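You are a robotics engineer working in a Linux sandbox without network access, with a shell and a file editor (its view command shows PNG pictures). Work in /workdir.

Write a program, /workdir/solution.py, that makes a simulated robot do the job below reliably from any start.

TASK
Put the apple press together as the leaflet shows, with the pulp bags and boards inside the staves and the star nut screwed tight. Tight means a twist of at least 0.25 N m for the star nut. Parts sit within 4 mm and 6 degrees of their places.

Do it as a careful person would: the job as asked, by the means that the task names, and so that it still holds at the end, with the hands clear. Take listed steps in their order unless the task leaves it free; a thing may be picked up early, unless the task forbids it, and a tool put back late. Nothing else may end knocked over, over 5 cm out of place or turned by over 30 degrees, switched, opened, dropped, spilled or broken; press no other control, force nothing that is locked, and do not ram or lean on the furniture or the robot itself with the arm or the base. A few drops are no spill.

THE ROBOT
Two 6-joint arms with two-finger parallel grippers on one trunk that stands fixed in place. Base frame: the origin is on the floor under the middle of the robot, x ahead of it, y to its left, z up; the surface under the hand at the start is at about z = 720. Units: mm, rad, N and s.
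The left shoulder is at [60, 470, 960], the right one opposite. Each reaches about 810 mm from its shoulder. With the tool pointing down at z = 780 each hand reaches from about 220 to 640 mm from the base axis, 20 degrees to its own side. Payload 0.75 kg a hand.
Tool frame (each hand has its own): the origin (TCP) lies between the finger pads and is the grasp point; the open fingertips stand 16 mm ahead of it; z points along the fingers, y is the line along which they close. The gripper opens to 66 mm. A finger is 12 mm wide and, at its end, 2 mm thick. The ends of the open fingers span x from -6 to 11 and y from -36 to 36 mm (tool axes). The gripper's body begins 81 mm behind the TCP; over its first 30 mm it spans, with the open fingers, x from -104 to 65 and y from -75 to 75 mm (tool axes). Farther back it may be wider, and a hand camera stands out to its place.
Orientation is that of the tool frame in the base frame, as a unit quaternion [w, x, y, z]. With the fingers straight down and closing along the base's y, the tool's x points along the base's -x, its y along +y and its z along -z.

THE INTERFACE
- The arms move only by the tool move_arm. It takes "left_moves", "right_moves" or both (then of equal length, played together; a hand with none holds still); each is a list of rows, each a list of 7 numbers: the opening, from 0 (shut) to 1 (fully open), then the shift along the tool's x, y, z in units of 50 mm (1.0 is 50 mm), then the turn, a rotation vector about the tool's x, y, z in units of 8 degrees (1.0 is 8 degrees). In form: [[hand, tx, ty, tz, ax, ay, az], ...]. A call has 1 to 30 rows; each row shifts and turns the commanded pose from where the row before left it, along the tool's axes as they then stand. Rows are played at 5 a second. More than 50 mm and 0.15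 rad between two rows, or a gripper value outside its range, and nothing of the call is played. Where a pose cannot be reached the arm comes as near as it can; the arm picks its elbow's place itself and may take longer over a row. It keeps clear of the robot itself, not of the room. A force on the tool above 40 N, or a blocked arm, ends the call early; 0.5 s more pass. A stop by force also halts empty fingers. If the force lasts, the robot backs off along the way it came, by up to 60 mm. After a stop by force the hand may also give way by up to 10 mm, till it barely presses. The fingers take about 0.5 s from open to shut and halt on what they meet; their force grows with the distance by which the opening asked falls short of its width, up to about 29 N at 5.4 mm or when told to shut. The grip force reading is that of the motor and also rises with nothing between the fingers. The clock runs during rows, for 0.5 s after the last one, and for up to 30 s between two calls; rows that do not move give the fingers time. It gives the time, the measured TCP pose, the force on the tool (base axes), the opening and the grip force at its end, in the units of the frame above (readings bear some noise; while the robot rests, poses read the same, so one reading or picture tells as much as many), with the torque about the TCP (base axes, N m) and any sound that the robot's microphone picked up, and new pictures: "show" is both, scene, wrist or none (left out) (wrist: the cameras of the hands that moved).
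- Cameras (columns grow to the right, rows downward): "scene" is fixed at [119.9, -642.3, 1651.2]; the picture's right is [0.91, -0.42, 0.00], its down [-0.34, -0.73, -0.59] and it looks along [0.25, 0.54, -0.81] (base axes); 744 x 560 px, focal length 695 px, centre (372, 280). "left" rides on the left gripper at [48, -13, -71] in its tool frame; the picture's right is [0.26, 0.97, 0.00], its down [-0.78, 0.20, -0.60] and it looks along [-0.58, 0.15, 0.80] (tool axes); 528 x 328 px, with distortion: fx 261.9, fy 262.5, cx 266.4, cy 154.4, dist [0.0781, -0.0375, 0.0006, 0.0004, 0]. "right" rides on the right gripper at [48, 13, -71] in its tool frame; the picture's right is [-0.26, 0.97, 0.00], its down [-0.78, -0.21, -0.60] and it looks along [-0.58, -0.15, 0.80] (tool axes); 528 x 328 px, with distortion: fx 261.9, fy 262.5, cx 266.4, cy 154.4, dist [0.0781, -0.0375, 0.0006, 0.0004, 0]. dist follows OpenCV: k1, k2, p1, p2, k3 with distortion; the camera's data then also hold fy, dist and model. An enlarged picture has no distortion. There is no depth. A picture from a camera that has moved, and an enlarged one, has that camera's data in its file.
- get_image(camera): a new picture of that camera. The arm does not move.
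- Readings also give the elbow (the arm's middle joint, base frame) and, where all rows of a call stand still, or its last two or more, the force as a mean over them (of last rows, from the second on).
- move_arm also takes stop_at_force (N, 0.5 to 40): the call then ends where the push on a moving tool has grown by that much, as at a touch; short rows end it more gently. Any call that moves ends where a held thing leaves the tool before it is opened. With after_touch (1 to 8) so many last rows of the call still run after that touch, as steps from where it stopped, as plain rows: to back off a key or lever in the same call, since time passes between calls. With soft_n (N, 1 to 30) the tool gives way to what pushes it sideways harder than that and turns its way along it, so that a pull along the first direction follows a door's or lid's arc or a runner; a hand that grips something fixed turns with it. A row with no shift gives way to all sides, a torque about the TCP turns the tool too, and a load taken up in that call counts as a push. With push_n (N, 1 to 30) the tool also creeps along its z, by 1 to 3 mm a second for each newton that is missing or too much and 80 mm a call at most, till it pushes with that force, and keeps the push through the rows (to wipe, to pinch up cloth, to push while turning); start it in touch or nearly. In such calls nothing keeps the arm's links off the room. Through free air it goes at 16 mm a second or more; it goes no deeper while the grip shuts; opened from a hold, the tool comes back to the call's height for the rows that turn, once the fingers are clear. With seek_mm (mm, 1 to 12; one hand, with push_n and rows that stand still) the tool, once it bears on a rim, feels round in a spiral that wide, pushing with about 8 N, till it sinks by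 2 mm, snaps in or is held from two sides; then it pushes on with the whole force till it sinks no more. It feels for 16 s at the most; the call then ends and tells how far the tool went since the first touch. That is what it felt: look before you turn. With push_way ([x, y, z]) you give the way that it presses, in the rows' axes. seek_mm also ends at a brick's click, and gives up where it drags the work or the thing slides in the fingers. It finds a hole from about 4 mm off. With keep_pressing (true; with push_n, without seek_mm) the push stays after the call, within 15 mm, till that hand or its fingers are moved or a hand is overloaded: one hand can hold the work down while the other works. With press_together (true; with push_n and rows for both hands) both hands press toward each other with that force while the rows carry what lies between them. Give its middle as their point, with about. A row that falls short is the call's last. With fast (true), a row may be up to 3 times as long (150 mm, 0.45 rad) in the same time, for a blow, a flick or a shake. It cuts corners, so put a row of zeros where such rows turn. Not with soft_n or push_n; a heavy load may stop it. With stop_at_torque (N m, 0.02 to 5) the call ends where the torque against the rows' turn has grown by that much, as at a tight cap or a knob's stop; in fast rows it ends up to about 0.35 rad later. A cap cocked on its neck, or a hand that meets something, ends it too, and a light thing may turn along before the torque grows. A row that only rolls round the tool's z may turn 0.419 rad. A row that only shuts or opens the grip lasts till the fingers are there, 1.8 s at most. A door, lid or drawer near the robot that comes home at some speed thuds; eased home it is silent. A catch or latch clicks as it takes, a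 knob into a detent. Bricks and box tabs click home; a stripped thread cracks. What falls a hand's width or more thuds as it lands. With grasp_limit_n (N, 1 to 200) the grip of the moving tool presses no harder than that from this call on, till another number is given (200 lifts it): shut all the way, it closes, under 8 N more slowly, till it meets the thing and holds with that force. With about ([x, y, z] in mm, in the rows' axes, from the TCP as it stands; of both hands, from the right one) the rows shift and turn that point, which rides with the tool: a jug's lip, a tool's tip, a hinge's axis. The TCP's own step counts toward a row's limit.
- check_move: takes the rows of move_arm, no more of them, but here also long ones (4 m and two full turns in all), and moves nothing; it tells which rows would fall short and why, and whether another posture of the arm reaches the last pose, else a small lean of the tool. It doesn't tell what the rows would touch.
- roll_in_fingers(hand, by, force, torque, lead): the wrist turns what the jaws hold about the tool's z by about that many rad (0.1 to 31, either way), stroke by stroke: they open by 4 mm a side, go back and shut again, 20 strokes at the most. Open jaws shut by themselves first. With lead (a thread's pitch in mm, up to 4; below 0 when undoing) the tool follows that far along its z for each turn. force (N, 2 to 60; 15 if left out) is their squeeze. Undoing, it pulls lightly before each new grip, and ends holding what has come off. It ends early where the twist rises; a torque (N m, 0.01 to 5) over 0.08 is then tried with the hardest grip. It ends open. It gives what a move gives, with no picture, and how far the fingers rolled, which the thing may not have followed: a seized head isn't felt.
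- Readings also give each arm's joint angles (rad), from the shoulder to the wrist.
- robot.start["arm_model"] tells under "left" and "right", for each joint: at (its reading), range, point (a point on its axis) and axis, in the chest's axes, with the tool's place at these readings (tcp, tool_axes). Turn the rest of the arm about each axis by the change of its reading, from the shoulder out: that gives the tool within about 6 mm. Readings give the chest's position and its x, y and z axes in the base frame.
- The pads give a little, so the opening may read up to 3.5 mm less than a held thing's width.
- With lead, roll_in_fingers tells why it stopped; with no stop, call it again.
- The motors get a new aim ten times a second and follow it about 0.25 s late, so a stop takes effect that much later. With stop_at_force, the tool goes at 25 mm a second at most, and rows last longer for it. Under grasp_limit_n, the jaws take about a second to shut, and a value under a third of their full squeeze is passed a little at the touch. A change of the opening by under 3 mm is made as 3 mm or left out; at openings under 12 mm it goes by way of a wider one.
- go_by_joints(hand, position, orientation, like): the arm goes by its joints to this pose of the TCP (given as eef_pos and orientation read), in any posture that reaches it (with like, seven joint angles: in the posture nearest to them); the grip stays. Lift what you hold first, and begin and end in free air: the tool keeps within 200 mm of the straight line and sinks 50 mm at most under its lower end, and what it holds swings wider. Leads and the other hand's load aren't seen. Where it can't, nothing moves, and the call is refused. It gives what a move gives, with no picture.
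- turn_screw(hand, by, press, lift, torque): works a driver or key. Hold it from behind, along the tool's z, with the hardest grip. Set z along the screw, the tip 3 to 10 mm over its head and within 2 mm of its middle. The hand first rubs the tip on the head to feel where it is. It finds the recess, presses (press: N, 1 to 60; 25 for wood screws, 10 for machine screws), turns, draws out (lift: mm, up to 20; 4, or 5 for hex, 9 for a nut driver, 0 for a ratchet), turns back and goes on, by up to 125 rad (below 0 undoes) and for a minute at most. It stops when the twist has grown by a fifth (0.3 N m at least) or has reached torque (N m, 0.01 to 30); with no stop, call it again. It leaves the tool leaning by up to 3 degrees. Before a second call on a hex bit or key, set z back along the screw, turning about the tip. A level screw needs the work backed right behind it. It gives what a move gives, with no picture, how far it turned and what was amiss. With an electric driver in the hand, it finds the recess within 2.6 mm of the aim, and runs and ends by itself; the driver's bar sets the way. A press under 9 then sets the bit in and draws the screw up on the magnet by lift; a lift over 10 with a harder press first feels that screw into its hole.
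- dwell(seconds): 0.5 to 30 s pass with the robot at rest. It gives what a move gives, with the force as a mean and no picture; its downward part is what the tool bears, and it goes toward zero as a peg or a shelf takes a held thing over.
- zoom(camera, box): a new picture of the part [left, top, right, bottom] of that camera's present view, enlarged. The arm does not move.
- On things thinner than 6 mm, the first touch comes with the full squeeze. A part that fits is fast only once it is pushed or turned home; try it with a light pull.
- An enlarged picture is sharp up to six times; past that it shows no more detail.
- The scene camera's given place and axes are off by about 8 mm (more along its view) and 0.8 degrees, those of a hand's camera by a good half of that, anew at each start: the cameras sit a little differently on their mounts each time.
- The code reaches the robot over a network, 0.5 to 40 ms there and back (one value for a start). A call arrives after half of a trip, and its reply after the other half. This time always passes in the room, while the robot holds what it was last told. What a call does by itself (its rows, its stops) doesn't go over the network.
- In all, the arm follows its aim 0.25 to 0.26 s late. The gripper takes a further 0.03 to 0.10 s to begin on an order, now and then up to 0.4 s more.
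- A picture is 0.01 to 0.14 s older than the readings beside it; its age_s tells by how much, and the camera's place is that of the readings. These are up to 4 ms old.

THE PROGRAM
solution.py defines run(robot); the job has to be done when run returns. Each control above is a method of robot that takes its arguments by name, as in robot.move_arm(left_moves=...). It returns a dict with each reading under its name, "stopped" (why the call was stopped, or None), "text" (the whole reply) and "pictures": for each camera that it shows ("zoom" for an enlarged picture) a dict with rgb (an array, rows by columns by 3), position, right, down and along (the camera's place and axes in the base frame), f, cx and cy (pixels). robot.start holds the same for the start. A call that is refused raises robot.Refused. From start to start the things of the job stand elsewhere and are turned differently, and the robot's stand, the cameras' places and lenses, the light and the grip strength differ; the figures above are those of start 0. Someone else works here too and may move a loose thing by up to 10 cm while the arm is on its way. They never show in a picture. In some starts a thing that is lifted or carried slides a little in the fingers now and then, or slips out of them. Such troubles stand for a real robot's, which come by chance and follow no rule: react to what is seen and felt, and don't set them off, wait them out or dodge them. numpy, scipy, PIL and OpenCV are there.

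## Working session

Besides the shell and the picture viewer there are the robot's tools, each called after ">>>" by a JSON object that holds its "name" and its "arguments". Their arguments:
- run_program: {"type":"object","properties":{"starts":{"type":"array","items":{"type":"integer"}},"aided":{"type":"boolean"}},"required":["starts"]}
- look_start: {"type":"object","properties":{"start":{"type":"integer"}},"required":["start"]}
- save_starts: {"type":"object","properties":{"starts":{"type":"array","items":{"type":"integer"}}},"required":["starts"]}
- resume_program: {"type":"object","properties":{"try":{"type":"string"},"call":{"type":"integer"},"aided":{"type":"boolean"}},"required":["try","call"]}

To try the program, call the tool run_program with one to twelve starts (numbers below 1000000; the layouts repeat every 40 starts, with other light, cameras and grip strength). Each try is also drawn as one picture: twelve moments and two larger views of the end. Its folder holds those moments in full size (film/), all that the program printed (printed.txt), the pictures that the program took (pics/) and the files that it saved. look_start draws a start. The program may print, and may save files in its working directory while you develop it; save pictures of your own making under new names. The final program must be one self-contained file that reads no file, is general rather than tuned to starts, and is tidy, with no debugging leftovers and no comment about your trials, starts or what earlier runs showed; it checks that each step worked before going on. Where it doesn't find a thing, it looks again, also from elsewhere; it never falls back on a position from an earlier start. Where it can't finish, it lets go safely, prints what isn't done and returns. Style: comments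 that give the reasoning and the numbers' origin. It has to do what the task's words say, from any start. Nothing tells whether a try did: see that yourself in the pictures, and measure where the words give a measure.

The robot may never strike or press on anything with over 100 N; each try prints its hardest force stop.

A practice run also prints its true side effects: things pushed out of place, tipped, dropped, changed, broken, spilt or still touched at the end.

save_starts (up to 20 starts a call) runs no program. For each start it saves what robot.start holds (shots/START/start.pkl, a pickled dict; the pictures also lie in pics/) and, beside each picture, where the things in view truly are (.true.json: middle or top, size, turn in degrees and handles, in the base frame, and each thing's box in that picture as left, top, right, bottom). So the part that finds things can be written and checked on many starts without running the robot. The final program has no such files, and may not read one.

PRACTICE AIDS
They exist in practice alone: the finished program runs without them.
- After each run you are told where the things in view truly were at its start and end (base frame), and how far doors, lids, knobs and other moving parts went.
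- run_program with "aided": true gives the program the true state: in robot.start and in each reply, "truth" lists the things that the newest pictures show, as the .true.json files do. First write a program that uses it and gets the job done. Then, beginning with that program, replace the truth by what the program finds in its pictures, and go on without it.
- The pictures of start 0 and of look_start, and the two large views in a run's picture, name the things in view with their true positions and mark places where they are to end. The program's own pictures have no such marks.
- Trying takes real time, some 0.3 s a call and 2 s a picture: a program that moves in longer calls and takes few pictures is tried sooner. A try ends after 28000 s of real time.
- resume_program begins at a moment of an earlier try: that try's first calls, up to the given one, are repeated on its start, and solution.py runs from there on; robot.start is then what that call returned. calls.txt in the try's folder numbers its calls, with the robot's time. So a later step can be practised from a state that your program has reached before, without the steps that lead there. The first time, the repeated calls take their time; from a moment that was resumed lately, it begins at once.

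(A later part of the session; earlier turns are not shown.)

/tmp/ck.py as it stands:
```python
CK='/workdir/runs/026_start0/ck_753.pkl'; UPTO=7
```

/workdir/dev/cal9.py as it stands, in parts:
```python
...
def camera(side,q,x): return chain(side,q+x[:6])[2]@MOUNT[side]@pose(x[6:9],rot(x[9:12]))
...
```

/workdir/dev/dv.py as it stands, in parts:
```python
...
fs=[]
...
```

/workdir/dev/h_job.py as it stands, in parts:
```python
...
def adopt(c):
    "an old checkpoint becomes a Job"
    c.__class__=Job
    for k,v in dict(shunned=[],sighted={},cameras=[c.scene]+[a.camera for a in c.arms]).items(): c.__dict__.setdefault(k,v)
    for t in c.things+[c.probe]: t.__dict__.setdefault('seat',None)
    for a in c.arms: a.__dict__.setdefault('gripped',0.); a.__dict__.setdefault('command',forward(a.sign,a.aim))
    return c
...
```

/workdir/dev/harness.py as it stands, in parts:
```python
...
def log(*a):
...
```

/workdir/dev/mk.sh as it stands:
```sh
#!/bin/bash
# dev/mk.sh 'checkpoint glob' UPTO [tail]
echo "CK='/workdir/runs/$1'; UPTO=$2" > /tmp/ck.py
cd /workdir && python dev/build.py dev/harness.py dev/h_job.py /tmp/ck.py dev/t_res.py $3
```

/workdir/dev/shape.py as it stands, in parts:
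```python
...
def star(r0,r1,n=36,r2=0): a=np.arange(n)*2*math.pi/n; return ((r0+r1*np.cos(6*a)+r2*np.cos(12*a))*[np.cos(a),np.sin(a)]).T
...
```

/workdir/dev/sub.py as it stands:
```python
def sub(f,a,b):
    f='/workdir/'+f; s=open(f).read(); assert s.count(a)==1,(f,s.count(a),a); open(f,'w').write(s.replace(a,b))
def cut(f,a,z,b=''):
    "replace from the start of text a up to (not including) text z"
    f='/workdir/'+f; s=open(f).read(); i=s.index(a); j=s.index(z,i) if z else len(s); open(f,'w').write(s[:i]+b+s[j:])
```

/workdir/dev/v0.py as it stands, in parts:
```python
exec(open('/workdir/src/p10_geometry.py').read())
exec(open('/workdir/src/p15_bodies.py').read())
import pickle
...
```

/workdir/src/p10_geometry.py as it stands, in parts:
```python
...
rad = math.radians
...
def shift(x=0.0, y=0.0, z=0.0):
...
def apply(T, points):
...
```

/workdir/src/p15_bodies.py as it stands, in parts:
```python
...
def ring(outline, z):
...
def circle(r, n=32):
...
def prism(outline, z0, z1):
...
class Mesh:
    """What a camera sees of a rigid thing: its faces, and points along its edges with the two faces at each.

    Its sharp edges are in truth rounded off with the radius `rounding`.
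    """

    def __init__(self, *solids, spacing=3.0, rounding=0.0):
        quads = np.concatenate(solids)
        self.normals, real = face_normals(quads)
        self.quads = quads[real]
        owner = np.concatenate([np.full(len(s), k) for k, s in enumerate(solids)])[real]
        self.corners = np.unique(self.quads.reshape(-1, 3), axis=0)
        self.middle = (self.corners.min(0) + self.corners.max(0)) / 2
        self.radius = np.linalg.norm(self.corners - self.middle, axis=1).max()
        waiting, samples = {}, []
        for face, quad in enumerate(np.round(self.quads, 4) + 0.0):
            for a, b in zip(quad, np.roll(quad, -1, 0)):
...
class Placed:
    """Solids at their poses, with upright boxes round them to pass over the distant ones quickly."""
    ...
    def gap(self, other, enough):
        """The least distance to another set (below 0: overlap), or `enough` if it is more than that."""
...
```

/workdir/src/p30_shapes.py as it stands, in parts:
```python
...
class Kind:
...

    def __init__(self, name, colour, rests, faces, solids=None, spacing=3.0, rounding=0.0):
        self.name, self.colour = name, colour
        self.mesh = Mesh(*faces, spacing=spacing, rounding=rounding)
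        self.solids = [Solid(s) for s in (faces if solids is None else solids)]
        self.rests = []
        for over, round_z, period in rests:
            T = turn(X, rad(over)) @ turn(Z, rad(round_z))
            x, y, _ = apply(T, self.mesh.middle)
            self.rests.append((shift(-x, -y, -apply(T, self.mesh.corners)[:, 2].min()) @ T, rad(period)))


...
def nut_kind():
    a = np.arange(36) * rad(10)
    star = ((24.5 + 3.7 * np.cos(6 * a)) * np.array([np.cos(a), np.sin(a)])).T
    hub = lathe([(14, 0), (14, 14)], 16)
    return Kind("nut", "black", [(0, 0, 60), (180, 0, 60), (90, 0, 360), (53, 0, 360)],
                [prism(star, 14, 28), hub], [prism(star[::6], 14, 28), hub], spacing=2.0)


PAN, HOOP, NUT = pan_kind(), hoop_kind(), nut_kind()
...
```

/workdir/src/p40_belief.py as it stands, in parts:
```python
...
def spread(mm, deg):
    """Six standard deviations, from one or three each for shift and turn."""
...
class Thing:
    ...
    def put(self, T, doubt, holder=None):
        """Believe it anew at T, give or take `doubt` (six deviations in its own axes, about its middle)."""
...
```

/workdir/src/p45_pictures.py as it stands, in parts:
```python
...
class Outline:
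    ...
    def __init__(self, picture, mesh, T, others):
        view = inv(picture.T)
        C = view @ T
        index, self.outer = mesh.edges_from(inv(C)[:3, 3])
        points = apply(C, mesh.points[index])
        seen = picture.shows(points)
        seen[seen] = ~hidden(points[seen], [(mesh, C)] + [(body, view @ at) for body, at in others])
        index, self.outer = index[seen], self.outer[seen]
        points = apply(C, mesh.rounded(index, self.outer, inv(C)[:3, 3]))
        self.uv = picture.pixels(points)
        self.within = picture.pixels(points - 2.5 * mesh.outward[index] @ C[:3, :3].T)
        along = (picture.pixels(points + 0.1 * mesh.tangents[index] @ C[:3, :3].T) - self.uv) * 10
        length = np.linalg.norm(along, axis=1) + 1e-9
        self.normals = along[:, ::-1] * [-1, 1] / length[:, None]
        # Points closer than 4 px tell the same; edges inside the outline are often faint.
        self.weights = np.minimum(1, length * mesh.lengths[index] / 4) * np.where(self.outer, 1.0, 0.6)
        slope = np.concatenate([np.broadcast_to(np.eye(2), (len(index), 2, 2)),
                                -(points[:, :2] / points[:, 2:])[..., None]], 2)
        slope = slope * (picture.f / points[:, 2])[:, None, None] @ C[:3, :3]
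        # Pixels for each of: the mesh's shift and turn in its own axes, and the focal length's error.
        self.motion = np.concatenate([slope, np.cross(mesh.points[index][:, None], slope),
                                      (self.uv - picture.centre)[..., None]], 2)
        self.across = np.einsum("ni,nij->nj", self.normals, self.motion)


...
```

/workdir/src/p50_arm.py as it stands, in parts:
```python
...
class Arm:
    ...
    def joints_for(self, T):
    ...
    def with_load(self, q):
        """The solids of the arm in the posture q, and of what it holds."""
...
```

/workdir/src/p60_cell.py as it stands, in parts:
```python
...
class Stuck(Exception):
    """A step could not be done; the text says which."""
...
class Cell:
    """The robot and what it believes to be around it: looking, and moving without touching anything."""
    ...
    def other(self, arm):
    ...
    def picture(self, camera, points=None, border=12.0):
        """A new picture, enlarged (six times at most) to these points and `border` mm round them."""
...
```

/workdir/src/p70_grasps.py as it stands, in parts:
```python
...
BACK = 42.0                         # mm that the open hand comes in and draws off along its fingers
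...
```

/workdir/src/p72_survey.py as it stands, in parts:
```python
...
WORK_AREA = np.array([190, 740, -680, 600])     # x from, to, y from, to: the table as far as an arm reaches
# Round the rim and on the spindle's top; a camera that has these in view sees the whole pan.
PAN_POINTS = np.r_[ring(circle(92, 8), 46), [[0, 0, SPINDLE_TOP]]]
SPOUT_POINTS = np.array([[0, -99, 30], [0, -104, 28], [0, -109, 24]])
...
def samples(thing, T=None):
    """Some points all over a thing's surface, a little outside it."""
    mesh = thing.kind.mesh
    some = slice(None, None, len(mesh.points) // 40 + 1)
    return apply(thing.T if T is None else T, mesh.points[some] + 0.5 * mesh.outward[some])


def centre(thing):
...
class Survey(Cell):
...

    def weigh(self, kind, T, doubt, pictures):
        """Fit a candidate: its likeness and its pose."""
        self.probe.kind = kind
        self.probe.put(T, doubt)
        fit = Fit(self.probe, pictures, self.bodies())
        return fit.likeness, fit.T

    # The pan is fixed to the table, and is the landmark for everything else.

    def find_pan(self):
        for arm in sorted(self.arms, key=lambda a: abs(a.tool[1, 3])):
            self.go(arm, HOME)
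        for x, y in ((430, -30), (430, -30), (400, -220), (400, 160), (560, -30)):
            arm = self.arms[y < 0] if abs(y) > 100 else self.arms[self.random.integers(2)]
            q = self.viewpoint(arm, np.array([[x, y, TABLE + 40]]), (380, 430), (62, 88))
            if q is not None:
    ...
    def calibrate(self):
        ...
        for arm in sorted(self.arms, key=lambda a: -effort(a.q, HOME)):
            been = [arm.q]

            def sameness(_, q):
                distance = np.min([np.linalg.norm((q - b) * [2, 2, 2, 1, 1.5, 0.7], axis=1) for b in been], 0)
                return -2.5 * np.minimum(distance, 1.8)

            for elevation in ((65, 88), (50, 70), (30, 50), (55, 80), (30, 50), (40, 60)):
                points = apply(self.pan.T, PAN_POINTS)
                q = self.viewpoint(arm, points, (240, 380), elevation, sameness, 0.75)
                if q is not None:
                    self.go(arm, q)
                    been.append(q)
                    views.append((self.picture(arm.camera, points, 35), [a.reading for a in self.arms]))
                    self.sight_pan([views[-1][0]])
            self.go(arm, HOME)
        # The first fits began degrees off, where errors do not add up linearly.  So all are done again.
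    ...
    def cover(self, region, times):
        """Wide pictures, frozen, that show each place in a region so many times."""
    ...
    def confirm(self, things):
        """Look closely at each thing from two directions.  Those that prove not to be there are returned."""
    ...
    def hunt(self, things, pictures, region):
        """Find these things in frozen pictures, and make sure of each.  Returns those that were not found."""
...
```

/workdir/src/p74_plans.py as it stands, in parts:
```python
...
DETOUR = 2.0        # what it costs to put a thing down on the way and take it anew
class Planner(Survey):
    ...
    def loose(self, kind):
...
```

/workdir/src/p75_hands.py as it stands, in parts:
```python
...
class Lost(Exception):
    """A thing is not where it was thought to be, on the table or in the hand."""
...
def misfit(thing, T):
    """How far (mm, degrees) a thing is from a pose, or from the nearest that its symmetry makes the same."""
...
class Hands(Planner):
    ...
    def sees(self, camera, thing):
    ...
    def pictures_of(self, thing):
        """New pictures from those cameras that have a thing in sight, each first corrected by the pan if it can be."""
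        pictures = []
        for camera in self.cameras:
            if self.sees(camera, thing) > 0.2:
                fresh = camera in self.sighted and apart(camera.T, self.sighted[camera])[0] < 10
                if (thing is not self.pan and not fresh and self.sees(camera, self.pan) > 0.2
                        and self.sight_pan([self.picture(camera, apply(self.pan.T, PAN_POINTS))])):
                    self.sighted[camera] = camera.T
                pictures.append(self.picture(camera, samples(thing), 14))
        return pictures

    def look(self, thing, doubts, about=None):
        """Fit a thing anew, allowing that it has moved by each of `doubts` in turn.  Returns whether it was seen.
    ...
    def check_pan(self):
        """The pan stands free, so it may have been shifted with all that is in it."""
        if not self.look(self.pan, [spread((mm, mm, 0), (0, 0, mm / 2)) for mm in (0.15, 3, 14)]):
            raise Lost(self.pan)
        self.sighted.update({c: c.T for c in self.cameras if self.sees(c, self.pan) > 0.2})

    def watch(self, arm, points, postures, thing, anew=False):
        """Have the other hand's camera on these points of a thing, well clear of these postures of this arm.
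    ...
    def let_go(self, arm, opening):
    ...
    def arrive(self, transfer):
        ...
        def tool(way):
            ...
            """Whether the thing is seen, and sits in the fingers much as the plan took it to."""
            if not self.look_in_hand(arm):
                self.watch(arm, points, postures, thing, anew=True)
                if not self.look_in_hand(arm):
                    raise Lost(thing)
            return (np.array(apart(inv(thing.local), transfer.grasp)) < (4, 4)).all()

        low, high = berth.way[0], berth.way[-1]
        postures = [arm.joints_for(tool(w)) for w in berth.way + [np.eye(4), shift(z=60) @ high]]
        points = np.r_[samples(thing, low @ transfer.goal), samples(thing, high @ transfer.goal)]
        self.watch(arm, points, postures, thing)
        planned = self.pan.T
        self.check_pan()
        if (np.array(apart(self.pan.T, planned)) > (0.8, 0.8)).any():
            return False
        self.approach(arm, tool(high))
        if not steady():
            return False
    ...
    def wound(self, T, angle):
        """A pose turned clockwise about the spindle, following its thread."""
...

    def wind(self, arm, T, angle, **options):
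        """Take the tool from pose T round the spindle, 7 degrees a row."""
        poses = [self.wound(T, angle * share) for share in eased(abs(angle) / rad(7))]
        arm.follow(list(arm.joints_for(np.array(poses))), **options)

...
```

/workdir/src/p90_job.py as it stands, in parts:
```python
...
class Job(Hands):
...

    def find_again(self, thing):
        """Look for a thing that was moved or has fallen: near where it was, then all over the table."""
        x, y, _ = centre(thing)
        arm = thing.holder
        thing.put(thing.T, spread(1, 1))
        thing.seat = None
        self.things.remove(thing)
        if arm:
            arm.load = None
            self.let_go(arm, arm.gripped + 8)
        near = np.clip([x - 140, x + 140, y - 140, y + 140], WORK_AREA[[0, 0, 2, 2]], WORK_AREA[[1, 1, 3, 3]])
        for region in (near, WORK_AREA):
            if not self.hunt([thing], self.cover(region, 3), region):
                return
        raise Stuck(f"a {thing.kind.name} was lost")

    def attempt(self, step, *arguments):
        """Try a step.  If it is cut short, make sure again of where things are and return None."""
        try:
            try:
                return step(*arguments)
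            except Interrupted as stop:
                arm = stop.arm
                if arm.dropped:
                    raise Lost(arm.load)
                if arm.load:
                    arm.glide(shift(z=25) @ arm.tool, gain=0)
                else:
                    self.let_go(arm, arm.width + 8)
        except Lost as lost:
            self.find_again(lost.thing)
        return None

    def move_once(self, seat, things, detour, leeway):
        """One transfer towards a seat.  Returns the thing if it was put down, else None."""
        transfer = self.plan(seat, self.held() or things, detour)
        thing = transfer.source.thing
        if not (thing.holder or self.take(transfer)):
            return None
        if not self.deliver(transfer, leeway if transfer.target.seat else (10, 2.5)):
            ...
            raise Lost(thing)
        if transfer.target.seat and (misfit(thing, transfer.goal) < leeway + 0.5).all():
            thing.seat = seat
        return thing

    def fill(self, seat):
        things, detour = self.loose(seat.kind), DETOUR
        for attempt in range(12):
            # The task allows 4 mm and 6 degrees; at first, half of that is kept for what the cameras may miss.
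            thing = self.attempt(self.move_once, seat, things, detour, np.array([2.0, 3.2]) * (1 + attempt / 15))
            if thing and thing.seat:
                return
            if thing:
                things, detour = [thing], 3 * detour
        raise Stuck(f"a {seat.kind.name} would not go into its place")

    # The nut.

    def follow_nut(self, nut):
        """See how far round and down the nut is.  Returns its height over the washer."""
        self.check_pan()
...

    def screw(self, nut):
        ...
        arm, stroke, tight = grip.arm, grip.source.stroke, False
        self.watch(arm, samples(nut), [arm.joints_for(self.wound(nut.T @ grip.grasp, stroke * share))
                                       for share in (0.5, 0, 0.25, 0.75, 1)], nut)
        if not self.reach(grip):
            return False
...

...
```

View /tmp/v.png

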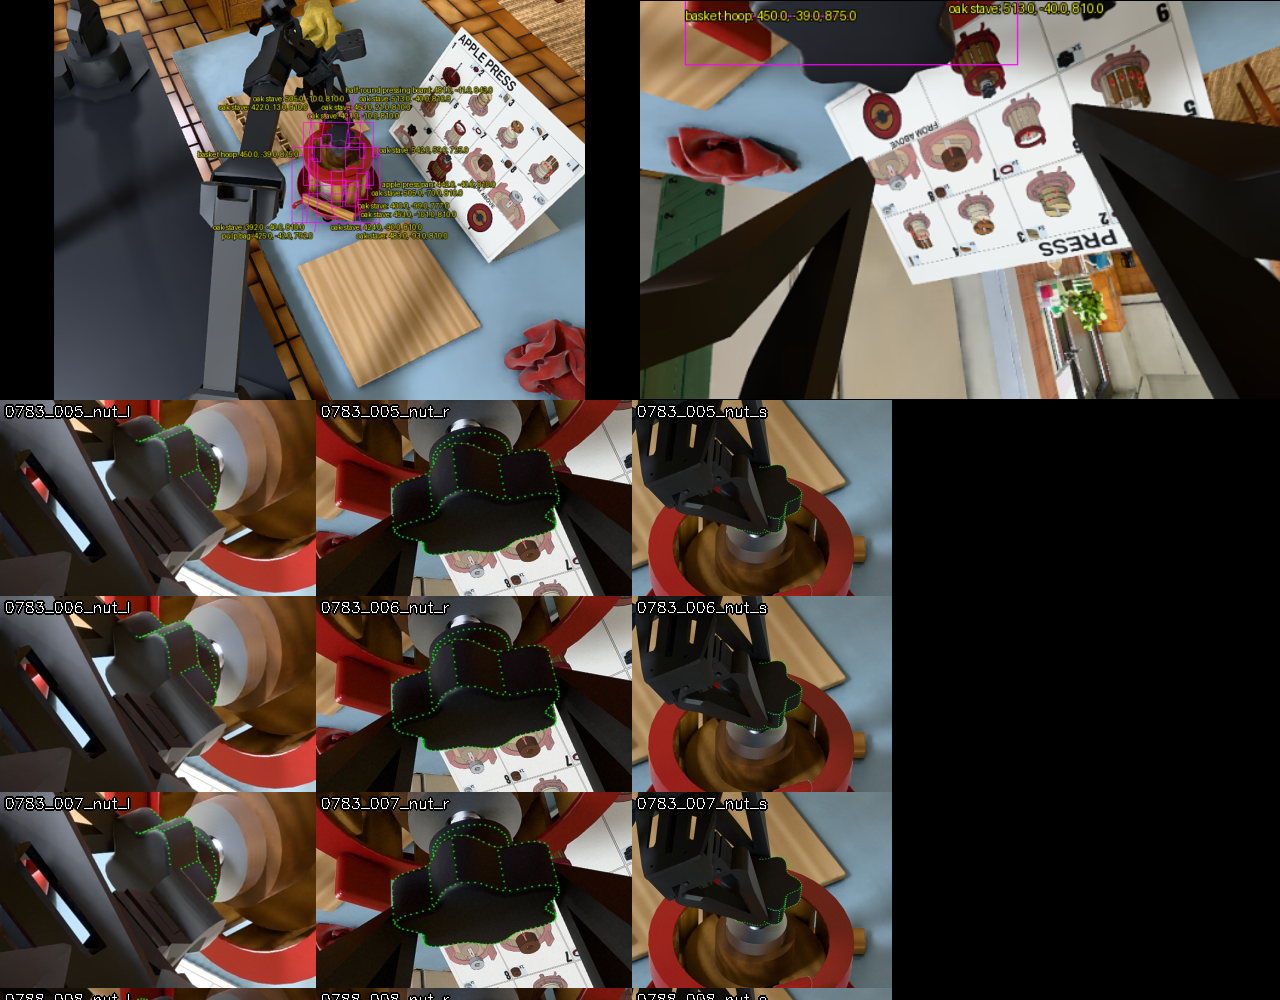

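```bash
cd /workdir && cat > /tmp/e.py <<'E'
exec(open('/workdir/dev/sub.py').read())
sub('src/p15_bodies.py','''    Its sharp edges are in truth rounded off with the radius `rounding`.
    """

    def __init__(self, *solids, spacing=3.0, rounding=0.0):
        quads = np.concatenate(solids)
''','''    Its sharp edges are in truth rounded off with the radius `rounding`.  Those inside its outline are often
    faint, so they count only for the share `relief`.
    """

    def __init__(self, *solids, spacing=3.0, rounding=0.0, relief=0.6):
        quads, self.relief = np.concatenate(solids), relief
''')
sub('src/p45_pictures.py','''        # Points closer than 4 px tell the same; edges inside the outline are often faint.
        self.weights = np.minimum(1, length * mesh.lengths[index] / 4) * np.where(self.outer, 1.0, 0.6)''','''        # Points closer than 4 px tell the same.
        self.weights = np.minimum(1, length * mesh.lengths[index] / 4) * np.where(self.outer, 1.0, mesh.relief)''')
sub('src/p30_shapes.py','solids=None, spacing=3.0, rounding=0.0):','solids=None, **look):')
sub('src/p30_shapes.py','Mesh(*faces, spacing=spacing, rounding=rounding)','Mesh(*faces, **look)')
sub('src/p30_shapes.py','[prism(star[::6], 14, 28), hub], spacing=2.0)','[prism(star[::6], 14, 28), hub], spacing=2.0, relief=0.15)')
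sub('src/p75_hands.py','''        postures = [arm.joints_for(tool(w)) for w in berth.way + [np.eye(4), shift(z=60) @ high]]
''','''        postures = [arm.joints_for(tool(w)) for w in berth.way + [shift(z=60) @ high]]
        postures += self.sweep(arm, tool(np.eye(4)), berth.stroke)
''')
sub('src/p75_hands.py','''    def wind(self, arm''','''    def sweep(self, arm, T, angle):
        """Postures all through a stroke from the tool pose T, and drawn back from those."""
        return [arm.joints_for(self.wound(T, a) @ shift(z=z))
                for a in np.arange(0, angle + 0.01, rad(30)) for z in (0, -BACK)]

    def wind(self, arm''')
sub('src/p90_job.py','''        self.watch(arm, samples(nut), [arm.joints_for(self.wound(nut.T @ grip.grasp, stroke * share))
                                       for share in (0.5, 0, 0.25, 0.75, 1)], nut)
''','''        self.watch(arm, samples(nut), self.sweep(arm, nut.T @ grip.grasp, stroke), nut)
''')
cut('src/p90_job.py','    def find_again(','    def attempt','''    def find_again(self, thing):
        """Look for a thing that was moved or has fallen: where it was, then near there, then all over the table."""
        x, y, _ = centre(thing)
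        arm = thing.holder
        thing.put(thing.T, spread(4, 4))
        thing.seat = None
        if arm:
            arm.load = None
            self.let_go(arm, arm.gripped + 8)
        elif not self.confirm([thing]):
            return
        self.things.remove(thing)
        near = np.clip([x - 140, x + 140, y - 140, y + 140], WORK_AREA[[0, 0, 2, 2]], WORK_AREA[[1, 1, 3, 3]])
        for region in (near, WORK_AREA):
            if not self.hunt([thing], self.cover(region, 3), region):
                return
        raise Stuck(f"a {thing.kind.name} was lost")

''')
cut('src/p90_job.py','        if transfer.target.seat and (misfit','    # The nut.','''        return thing

    def fill(self, seat):
        things, detour = self.loose(seat.kind), DETOUR
        for attempt in range(12):
            # The task allows 4 mm and 6 degrees; at first, half of that is kept for what the cameras may miss.
            leeway = np.array([2.0, 3.2]) * (1 + attempt / 15)
            moved = self.attempt(self.move_once, seat, things, detour, leeway)
            for thing in self.loose(seat.kind):
                if not thing.holder and (misfit(thing, self.pan.T @ seat.local) < leeway + 0.5).all():
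                    thing.seat = seat
                    return
            if moved:
                things, detour = [moved], 3 * detour
        raise Stuck(f"a {seat.kind.name} would not go into its place")

''')
sub('dev/h_job.py',"    c.__class__=Job\n","    c.__class__=Job\n")
E
python /tmp/e.py
cat >> dev/h_job.py <<'E'
_ro=Cell.route
def _logro(s,arm,q0,q1,*a):
    g=[Placed(arm.with_load(q)).gap(Placed(s.other(arm).with_load(s.other(arm).q)),40) for q in(q0,q1)]
    if min(g)<25: log('CLOSE to other arm',arm.name,np.array(g))
    return _ro(s,arm,q0,q1,*a)
Cell.route=_logro
E
dev/mk.sh '026_start0/ck_753.pkl' 7 "dev/t_n4.py"
```

```text
2512 lines
```

>>> {"name": "resume_program", "arguments": {"try": "026_start0", "call": 753}}

```text
start 0: the program ran to its end; ended at 1119 s after 93 calls; force stops 0; side effects: none; picture: runs/036_start0/film.png
truly, at the start (base frame, mm): apple press pan middle [442.0, -40.0, 810.0], turned -90.0 degrees; oak stave middle [329.0, 339.0, 789.0], turned -88.0 degrees; oak stave middle [330.0, 295.0, 789.0], turned -88.0 degrees; oak stave middle [332.0, 251.0, 789.0], turned -88.0 degrees; oak stave middle [334.0, 207.0, 789.0], turned -88.0 degrees; oak stave middle [335.0, 163.0, 789.0], turned -88.0 degrees; oak stave middle [337.0, 119.0, 789.0], turned -88.0 degrees; oak stave middle [391.0, 341.0, 789.0], turned -88.0 degrees; oak stave middle [392.0, 297.0, 789.0], turned -88.0 degrees; oak stave middle [394.0, 253.0, 789.0], turned -88.0 degrees; oak stave middle [396.0, 209.0, 789.0], turned -88.0 degrees; oak stave middle [397.0, 165.0, 789.0], turned -88.0 degrees; oak stave middle [399.0, 121.0, 789.0], turned -88.0 degrees; basket hoop middle [513.0, 311.0, 751.0], turned 115.0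 degrees; pulp bag middle [328.0, -243.0, 771.0], turned -90.0 degrees; half-round pressing board middle [521.0, -243.0, 737.0], turned -90.0 degrees
truly, at the end (base frame, mm): apple press pan middle [442.0, -40.0, 810.0], turned -90.0 degrees; oak stave middle [401.0, -10.0, 810.0], turned 60.0 degrees; oak stave middle [453.0, 21.0, 810.0], turned 180.0 degrees; oak stave middle [505.0, -70.0, 810.0], turned -120.0 degrees; oak stave middle [513.0, -40.0, 810.0], turned -90.0 degrees; oak stave middle [505.0, -10.0, 810.0], turned -61.0 degrees; oak stave middle [422.0, 13.0, 810.0], turned -150.0 degrees; oak stave middle [424.0, -90.0, 810.0], turned -30.0 degrees; oak stave middle [392.0, -40.0, 810.0], turned 90.0 degrees; oak stave middle [483.0, -93.0, 810.0], turned -150.0 degrees; basket hoop middle [450.0, -39.0, 875.0], turned 87.0 degrees; half-round pressing board middle [481.0, -41.0, 843.0], turned -90.0 degrees; pulp bag middle [483.0, -41.0, 792.0], turned -94.0 degrees; half-round pressing board middle [425.0, -39.0, 843.0], turned 90.0 degrees; round pressing block middle [452.0, -40.0, 865.0], turned -126.0 degrees; thrust collar middle [453.0, -40.0, 885.0], turned 92.0 degrees
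FAILED <run_path>.Stuck: a pan was lost
```

```bash
cd /workdir && d=$(ls -d runs/* | tail -1); echo $d; grep -v ' fit \|wind -' $d/log.txt | cut -c1-165; grep 'fit.*nut' $d/log.txt | awk '{printf "%s ",$8}'
```

```text
runs/036_start0
 753   994 readings differ
 755   996 plan nut0 right [ 440.06 -432.46  742.15] -> nut0 [449.3  -39.53 899.4 ] cost 0.46 tilt 32 w 49.00 way [ 0.03 -0.02 30.  ]
 763  1006 bring (tool axes) [-0.31  2.03 -0.35] -> [-0.64 -0.19 -0.12] 1
 765  1009 bring (tool axes) [ 0.11 -2.84  0.15] -> [-0.07 -1.32  0.04] 1
 767  1012 take True width 48.90 of 49.00
 779  1030 bring (tool axes) [-3.19 -2.28 -1.56] -> [0.09 0.53 0.76] 3
 779  1030 arrive True off [ 0.62 -0.02  4.8 ] [0.26 0.04 0.15] grasp off 2.0 mm 0.6 deg
 780  1031 sink -1.00 off [ 0.18 -0.85  1.3 ] [0.08 0.19 0.27] F [-1.4 -1.7  4.8]
 781  1035 wind 120 got 119.8 F [-6.3 -9.7  1.3] T [ 0.07 -0.09  0.09] w 48.90 []
 786  1039 deliver True off [0.22 0.06 0.65] [   0.14   -0.36 -119.9 ]
 789     0 FILLED nut0 misfit 0.3 mm 0.5 deg
 789     0 CHECKPOINT nut0
 796  1050 bring (tool axes) [2.16 1.24 1.48] -> [ 1.33 -0.59 -0.42] 1
 797  1051 bring (tool axes) [ 0.83 -1.35 -0.42] -> [ 0.83 -1.35 -0.42] 0
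 797  1051 LOST pan [449.18 -39.49 822.39] 
 797  1051 confirm ['pan'] false: ['pan']
 814     0 cover 8
 814     0 candidates pan 0.02 (404,-89) l1 | 0.01 (384,-127) l6 | 0.01 (451,96) l8
 846     0 cover 16
 846     0 candidates pan 0.08 (641,-557) l6 | 0.07 (661,-581) l6 | 0.06 (661,-524) l2 | 0.01 (494,-112) l2
 846     0 Traceback (most recent call last):
  File "solution.py", line 2249, in attempt
    return step(*arguments)
  File "solution.py", line 2401, in g
    r=f(self,*a,**k); log(name,*fmt(self,r,*a,**k)); return r
  File "solution.py", line 2310, in screw
    height, tool = self.follow_nut(nut), nut.T @ grip.grasp
                   ~~~~~~~~~~~~~~~^^^^^
  File "solution.py", line 2401, in g
    r=f(self,*a,**k); log(name,*fmt(self,r,*a,**k)); return r
  File "solution.py", line 2292, in follow_nut
    self.check_pan()
    ~~~~~~~~~~~~~~^^
  File "solution.py", line 2036, in check_pan
    raise Lost(self.pan)
<run_path>.Lost: <<run_path>.Thing object at 0x7f8d230d3ad0>

During handling of the above exception, another exception occurred:

Traceback (most recent call last):
  File "solution.py", line 2504, in run
    c.fill(NUT_SEAT); nut=c.all_of(NUT)[0]; c.tighten(); c.follow_nut(nut)
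                                            ~~~~~~~~~^^
  File "solution.py", line 2331, in tighten
    if self.attempt(self.screw, nut):
       ~~~~~~~~~~~~^^^^^^^^^^^^^^^^^
  File "solution.py", line 2259, in attempt
    self.find_again(lost.thing)
    ~~~~~~~~~~~~~~~^^^^^^^^^^^^
  File "solution.py", line 2441, in _logfa
    def _logfa(s,th): log('LOST',th.kind.name,centre(th),'held' if th.holder else ''); _fa(s,th); log('FOUND',th.kind.name,centre(th),'lean',lean(th.T))
                                                                                       ~~~^^^^^^
  File "solution.py", line 2243, in find_again
    raise Stuck(f"a {thing.kind.name} was lost")
<run_path>.Stuck: a pan was lost

0.63 0.45 0.45 0.43 0.38 0.38 0.38 0.40 0.40 0.43 0.55 0.54 
```

```bash
cd /workdir && cat > /tmp/e.py <<'E'
exec(open('/workdir/dev/sub.py').read())
sub('src/p72_survey.py','''    """Some points all over a thing's surface, a little outside it."""
    mesh = thing.kind.mesh
''','''    """Some points all over a thing's surface, a little outside it; of the pan, those that parts do not cover."""
    if thing.kind is PAN:
        return apply(thing.T, PAN_POINTS)
    mesh = thing.kind.mesh
''')
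sub('src/p72_survey.py','ring(circle(92, 8), 46)','ring(circle(92, 16), 46)')
sub('src/p72_survey.py','points = apply(self.pan.T, PAN_POINTS)','points = samples(self.pan)')
sub('src/p72_survey.py','# The pan is fixed to the table, and is the landmark for everything else.','# The pan is the landmark for everything else.')
sub('src/p75_hands.py','self.picture(camera, apply(self.pan.T, PAN_POINTS))','self.picture(camera, samples(self.pan))')
sub('src/p75_hands.py','''        if not self.look(self.pan, [spread((mm, mm, 0), (0, 0, mm / 2)) for mm in (0.15, 3, 14)]):
            raise Lost(self.pan)
        self.sighted.update({c: c.T for c in self.cameras if self.sees(c, self.pan) > 0.2})
''','''        shares = {camera: self.sees(camera, self.pan) for camera in self.cameras}
        if self.look(self.pan, [spread((mm, mm, 0), (0, 0, mm / 2)) for mm in (0.15, 3, 14)]):
            self.sighted.update({camera: camera.T for camera in shares if shares[camera] > 0.2})
        elif max(shares.values()) > 0.5:
            raise Lost(self.pan)
''')
E
python /tmp/e.py;  dev/mk.sh '026_start0/ck_753.pkl' 7 "dev/t_n4.py"
```

```text
2516 lines
```

>>> {"name": "resume_program", "arguments": {"try": "026_start0", "call": 753}}

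```text
start 0: the program ran to its end; ended at 1291 s after 216 calls; force stops 0; side effects: none; picture: runs/037_start0/film.png
truly, at the start (base frame, mm): apple press pan middle [442.0, -40.0, 810.0], turned -90.0 degrees; oak stave middle [329.0, 339.0, 789.0], turned -88.0 degrees; oak stave middle [330.0, 295.0, 789.0], turned -88.0 degrees; oak stave middle [332.0, 251.0, 789.0], turned -88.0 degrees; oak stave middle [334.0, 207.0, 789.0], turned -88.0 degrees; oak stave middle [335.0, 163.0, 789.0], turned -88.0 degrees; oak stave middle [337.0, 119.0, 789.0], turned -88.0 degrees; oak stave middle [391.0, 341.0, 789.0], turned -88.0 degrees; oak stave middle [392.0, 297.0, 789.0], turned -88.0 degrees; oak stave middle [394.0, 253.0, 789.0], turned -88.0 degrees; oak stave middle [396.0, 209.0, 789.0], turned -88.0 degrees; oak stave middle [397.0, 165.0, 789.0], turned -88.0 degrees; oak stave middle [399.0, 121.0, 789.0], turned -88.0 degrees; basket hoop middle [513.0, 311.0, 751.0], turned 115.0 degrees; pulp bag middle [328.0, -243.0, 771.0], turned -90.0 degrees; half-round pressing board middle [521.0, -243.0, 737.0], turned -90.0 degrees
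truly, at the end (base frame, mm): apple press pan middle [444.0, -48.0, 810.0], turned -101.0 degrees; oak stave middle [542.0, 59.0, 725.0], turned 64.0 degrees; oak stave middle [409.0, -10.0, 810.0], turned 50.0 degrees; oak stave middle [392.0, -98.0, 777.0], turned 43.0 degrees; oak stave middle [467.0, 11.0, 810.0], turned 169.0 degrees; oak stave middle [501.0, -89.0, 810.0], turned -131.0 degrees; oak stave middle [514.0, -61.0, 810.0], turned -101.0 degrees; oak stave middle [512.0, -30.0, 810.0], turned -71.0 degrees; oak stave middle [434.0, 8.0, 810.0], turned -161.0 degrees; oak stave middle [417.0, -94.0, 810.0], turned -41.0 degrees; oak stave middle [395.0, -38.0, 810.0], turned 80.0 degrees; oak stave middle [444.0, -110.0, 810.0], turned 170.0 degrees; oak stave middle [475.0, -107.0, 810.0], turned -160.0 degrees; basket hoop middle [452.0, -48.0, 875.0], turned 77.0 degrees; pulp bag middle [427.0, -46.0, 792.0], turned 79.0 degrees; half-round pressing board middle [482.0, -56.0, 843.0], turned -101.0 degrees
```

```bash
cd /workdir && d=$(ls -d runs/* | tail -1); echo $d; grep -v ' fit \|wind -' $d/log.txt | cut -c1-145 | tail -n +10; grep 'fit.*nut' $d/log.txt | awk '{printf "%s ",$8}';  grep 'fit.*pan' $d/log.txt | awk '{printf "%s:%s ",$6,$8}'
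```

```text
runs/037_start0
 785  1032 arrive True off [-0.32 -0.72  5.9 ] [-0.24  0.06 -0.12] grasp off 0.5 mm 1.8 deg
 786  1033 sink -1.00 off [-0.2  -0.17  1.02] [-0.24  0.09 -0.09] F [-0.7 -2.7  5. ]
 787  1036 wind 60 got 59.8 F [-5.4 -7.8  2.5] T [0.03 0.08 0.02] w 48.90 []
 792  1039 deliver True off [-0.52 -0.2   0.47] [ -0.02  -0.09 -59.84]
 795     0 FILLED nut0 misfit 0.5 mm 0.2 deg
 795     0 CHECKPOINT nut0
 802  1046 bring (tool axes) [ 0.44  0.17 -0.38] -> [ 0.44  0.17 -0.38] 0
 803  1048 bring (tool axes) [1.3  0.33 0.45] -> [1.3  0.33 0.45] 0
 807     0 follow_nut 8.34 yaw 90.72 lean 0.14 pan [448.97 -39.47] -89.90
 809  1055 wind 120 got 119.8 F [-4.6 -9.4  0. ] T [0.23 0.06 0.15] w 48.90 []
 815     0 follow_nut 7.00 yaw 91.09 lean 0.15 pan [448.65 -39.62] -89.90
 817  1069 wind 120 got 119.3 F [-5.1 -8.6 -0.9] T [ 0.09 -0.19  0.17] w 48.90 []
 823     0 follow_nut 5.40 yaw 91.92 lean 0.22 pan [448.37 -39.66] -89.84
 825  1083 wind 120 got 119.5 F [-5.  -9.2  0.2] T [ 0.08 -0.14  0.15] w 49.10 []
 831     0 follow_nut 4.33 yaw 93.37 lean 0.30 pan [447.86 -39.74] -89.38
 833  1098 wind 120 got 119.5 F [-4.6 -8.7  0.8] T [ 0.11 -0.23  0.13] w 49.10 []
 839     0 follow_nut 3.20 yaw 95.28 lean 0.15 pan [447.96 -39.78] -89.41
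 841  1112 wind 120 got 119.3 F [-5.2 -8.6 -0.9] T [ 0.07 -0.17  0.12] w 49.10 []
 847     0 follow_nut 2.07 yaw 97.03 lean 0.27 pan [448.03 -39.73] -89.37
 849  1126 wind 120 got 119.5 F [-3.4 -6.7 -0.1] T [ 0.09 -0.16  0.14] w 49.10 []
 855     0 follow_nut 1.67 yaw 98.50 lean 0.41 pan [448.25 -39.52] -87.84
 857  1141 wind 120 got 120.0 F [-5.3 -9.1 -0.1] T [0.31 0.06 0.11] w 49.10 []
 863     0 follow_nut 1.22 yaw 99.17 lean 0.48 pan [448.35 -39.49] -87.86
 865  1155 wind 120 got 119.6 F [-3.2 -7.1 -0.4] T [0.24 0.21 0.1 ] w 48.90 []
 871     0 follow_nut 0.12 yaw 99.90 lean 0.29 pan [448.54 -39.36] -87.20
 873  1168 wind 120 got 119.7 F [-3.  -7.9  0. ] T [ 0.06 -0.25  0.13] w 48.90 []
 879     0 follow_nut -0.29 yaw 100.22 lean 0.24 pan [448.62 -39.3 ] -87.16
 881  1183 wind 120 got 119.3 F [-5.5 -8.6  1.2] T [0.1  0.18 0.13] w 48.90 []
 887     0 follow_nut -1.04 yaw 100.71 lean 0.34 pan [448.62 -39.22] -86.97
 889  1196 wind 120 got 119.4 F [-5.5 -8.6  0.4] T [0.08 0.19 0.11] w 48.90 []
 895     0 follow_nut -1.45 yaw 101.41 lean 0.25 pan [448.57 -39.18] -86.94
 897  1210 wind 120 got 119.8 F [-4.6 -7.4  0.2] T [0.29 0.08 0.14] w 48.90 []
 903     0 follow_nut -2.04 yaw 101.93 lean 0.33 pan [448.71 -39.07] -86.68
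 905  1225 wind 120 got 119.2 F [-4.2 -7.4  0.6] T [0.02 0.27 0.12] w 48.90 []
 911     0 follow_nut -2.55 yaw 102.82 lean 0.38 pan [448.79 -39.02] -86.74
 913  1240 wind 120 got 119.6 F [-1.8 -4.   1. ] T [-0.11 -0.17  0.02] w 48.90 []
 919     0 follow_nut -3.11 yaw 103.79 lean 0.44 pan [448.87 -38.95] -86.73
 921  1254 STOP move_arm stopped in row 15 (right hand): the torque grew by the amount asked; the commanded pose is now the measured one
 922  1254 wind 120 got 84.4 F [-0.5  0.2  1.4] T [-0.06  0.16  0.06] w 49.10 []
 923  1255 let go of nothing, width 66.00
 925  1257 screw True
 930     0 follow_nut -3.33 yaw 141.14 lean 0.31 pan [448.9  -38.81] -86.86
 937  1268 bring (tool axes) [1.48 1.54 3.44] -> [1.12 0.04 0.66] 2
 938  1269 bring (tool axes) [-0.8  -0.66 -1.03] -> [-0.8  -0.66 -1.03] 0
 939  1270 T0 [ 0.21 -0.59 -0.15]
 940  1271 wind 4 got 1.0 F [ 8.5  7.4 -3.6] T [0.11 0.44 0.63] w 49.10 []
 941  1272 wind 4 got -1.2 F [10.   8.9 -0.7] T [-0.05  0.54  1.02] w 49.10 []
 942  1273 wind 4 got -2.3 F [11.5  8.9 -2.7] T [0.03 0.53 1.21] w 49.40 []
 944     0 pan [448.89 -38.8 ] -86.89
 945  1274 wind 4 got -3.2 F [11.1  9.2 -3.1] T [-0.04  0.48  1.34] w 49.70 []
 946  1276 wind 4 got -4.1 F [ 7.8  5.  -5.7] T [0.04 0.13 1.38] w 50.20 []
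 947  1276 wind 4 got -3.2 F [11.4  8.4 -0.6] T [-0.13  0.36  1.26] w 51.50 []
 949     0 pan [448.87 -38.81] -86.93
 950  1278 wind 4 got -3.6 F [11.   7.9 -4.9] T [0.07 0.33 1.35] w 52.00 []
 951  1279 wind 4 got -3.3 F [ 6.3  3.  -6. ] T [0.16 0.2  1.37] w 52.50 []
 952  1280 wind 4 got -3.3 F [ 5.1  1.8 -6.7] T [0.24 0.14 1.25] w 52.80 []
 954     0 pan [448.32 -42.43] -88.62
 955  1281 wind 4 got -2.6 F [-3.7 -6.4  0. ] T [0.19 0.08 1.1 ] w 53.30 []
 956  1282 wind 4 got -2.2 F [ 3.3 -0.8 -1.8] T [0.18 0.41 1.13] w 53.80 []
 957  1283 wind 4 got 1.0 F [ 5.9  3.6 -0.3] T [-0.11  0.08  0.54] w 52.80 []
 959     0 pan [448.32 -42.43] -88.62
 960  1284 wind 4 got 2.4 F [ 6.7  3.4 -1.3] T [0.06 0.04 0.38] w 51.20 []
 961  1286 wind 4 got 2.2 F [ 5.4 -1.1 -1.6] T [ 0.35 -0.01  0.49] w 50.20 []
 967     0 follow_nut -2.43 yaw 121.84 lean 0.24 pan [448.27 -42.34] -88.62
 967     0 let go of nothing, width 66.00
0.63 0.43 0.51 0.54 0.57 0.50 0.59 0.57 0.56 0.57 0.55 0.52 0.53 0.52 0.51 0.52 0.51 0.52 0.41 0.45 0.43 0.40 0.48 0.51 0.44 0.51 0.53 0.57 0.59 0.62 0.63 0.60 0.62 0.42 0.42 0.67 0.36 0.37 sl:0.62 sl:0.58 l:0.56 sl:0.60 sl:0.56 sl:0.46 sl:0.51 sl:0.51 sl:0.33 sl:0.42 sl:0.42 sl:0.33 sl:0.34 sl:0.33 sl:0.29 sl:0.31 sl:0.31 sl:0.26 sl:0.30 sl:0.31 sl:0.30 sl:0.27 sl:0.31 sl:0.28 sl:0.28 sl:0.30 sl:0.28 sl:0.28 sl:0.28 sl:0.28 sl:0.28 sl:0.28 sl:0.27 sl:0.27 sl:0.28 sl:0.27 sl:0.29 sl:0.22 sl:0.29 sl:0.29 sl:0.29 sl:0.26 sl:0.26 sl:0.26 sl:0.36 sl:0.36 sl:0.36 sl:0.31 sl:0.30 sl:0.30 sl:0.32 sl:0.32 sl:0.32 sl:0.07 sl:0.29 sl:0.32 sl:0.07 sl:0.23 sl:0.27 sl:0.07 sl:0.21 sl:0.28 
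```

```bash
cd /workdir && ls runs/037_start0/dbg | grep pan | sed -n '11,14p;23,26p;75,76p'; python dev/dv.py 037_start0 '0805*pan*,0821*pan*,0917_*pan*' 4 0.75
```

```text
0821_016_pan_s.jpg
0821_017_pan_l.jpg
0821_017_pan_s.jpg
0821_018_pan_l.jpg
0837_024_pan_s.jpg
0837_025_pan_l.jpg
0837_025_pan_s.jpg
0837_026_pan_l.jpg
0901_065_pan_s.jpg
0909_068_pan_l.jpg
14
```

View /tmp/v.png

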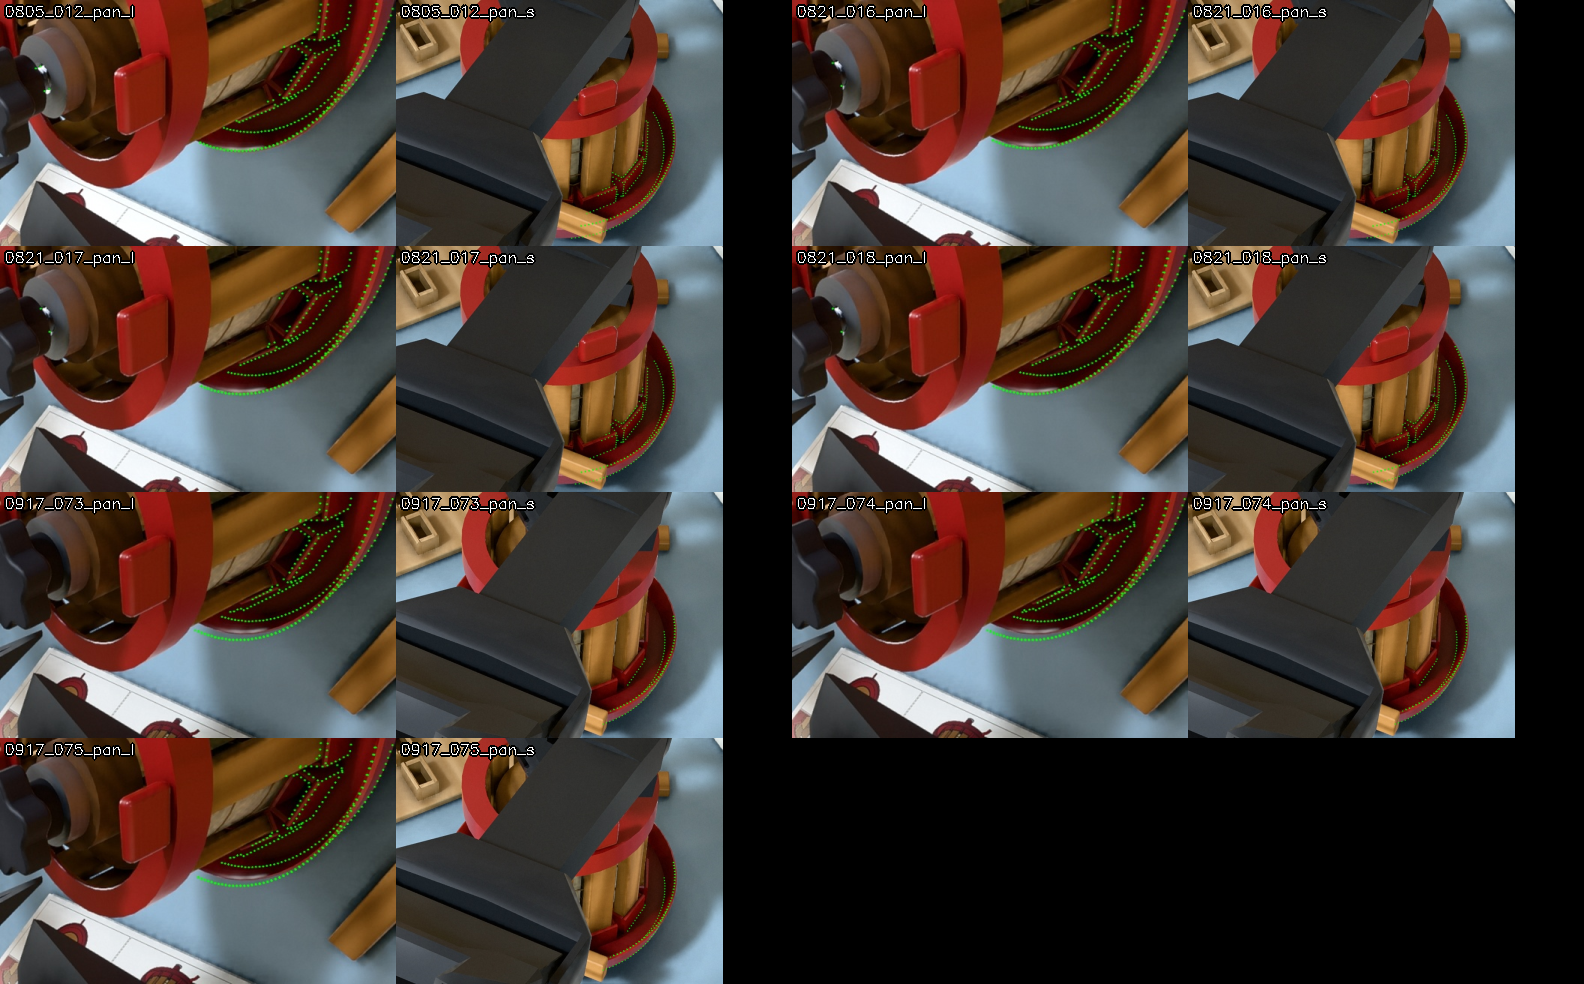

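```bash
cd /workdir && python dev/dv.py 037_start0 '0807*nut*,0919_*nut*' 3 1.0; grep -A1 ' 807 \| 831 \| 919 ' runs/037_start0/log.txt | grep 'fit.*nut' | cut -c1-140
```

```text
6
 807     0   fit 13 nut lr like 0.56 score 0.72 col 0.66 n 286 surp 1.7 moved [ 0.1  -0.06 -0.  ] [0.06 0.03 0.12]
 831     0   fit 23 nut lr like 0.52 score 0.72 col 0.68 n 285 surp 4.4 moved [ 0.38  0.03 -0.41] [0.2  0.25 0.42]
 919     0   fit 76 nut lr like 0.60 score 0.77 col 0.78 n 251 surp 5.6 moved [-1.47 -0.83  0.1 ] [0.34 0.49 0.61]
 919     0   fit 77 nut lr like 0.62 score 0.78 col 0.78 n 250 surp 4.8 moved [-1.69 -1.05  0.03] [0.42 0.64 0.55]
```

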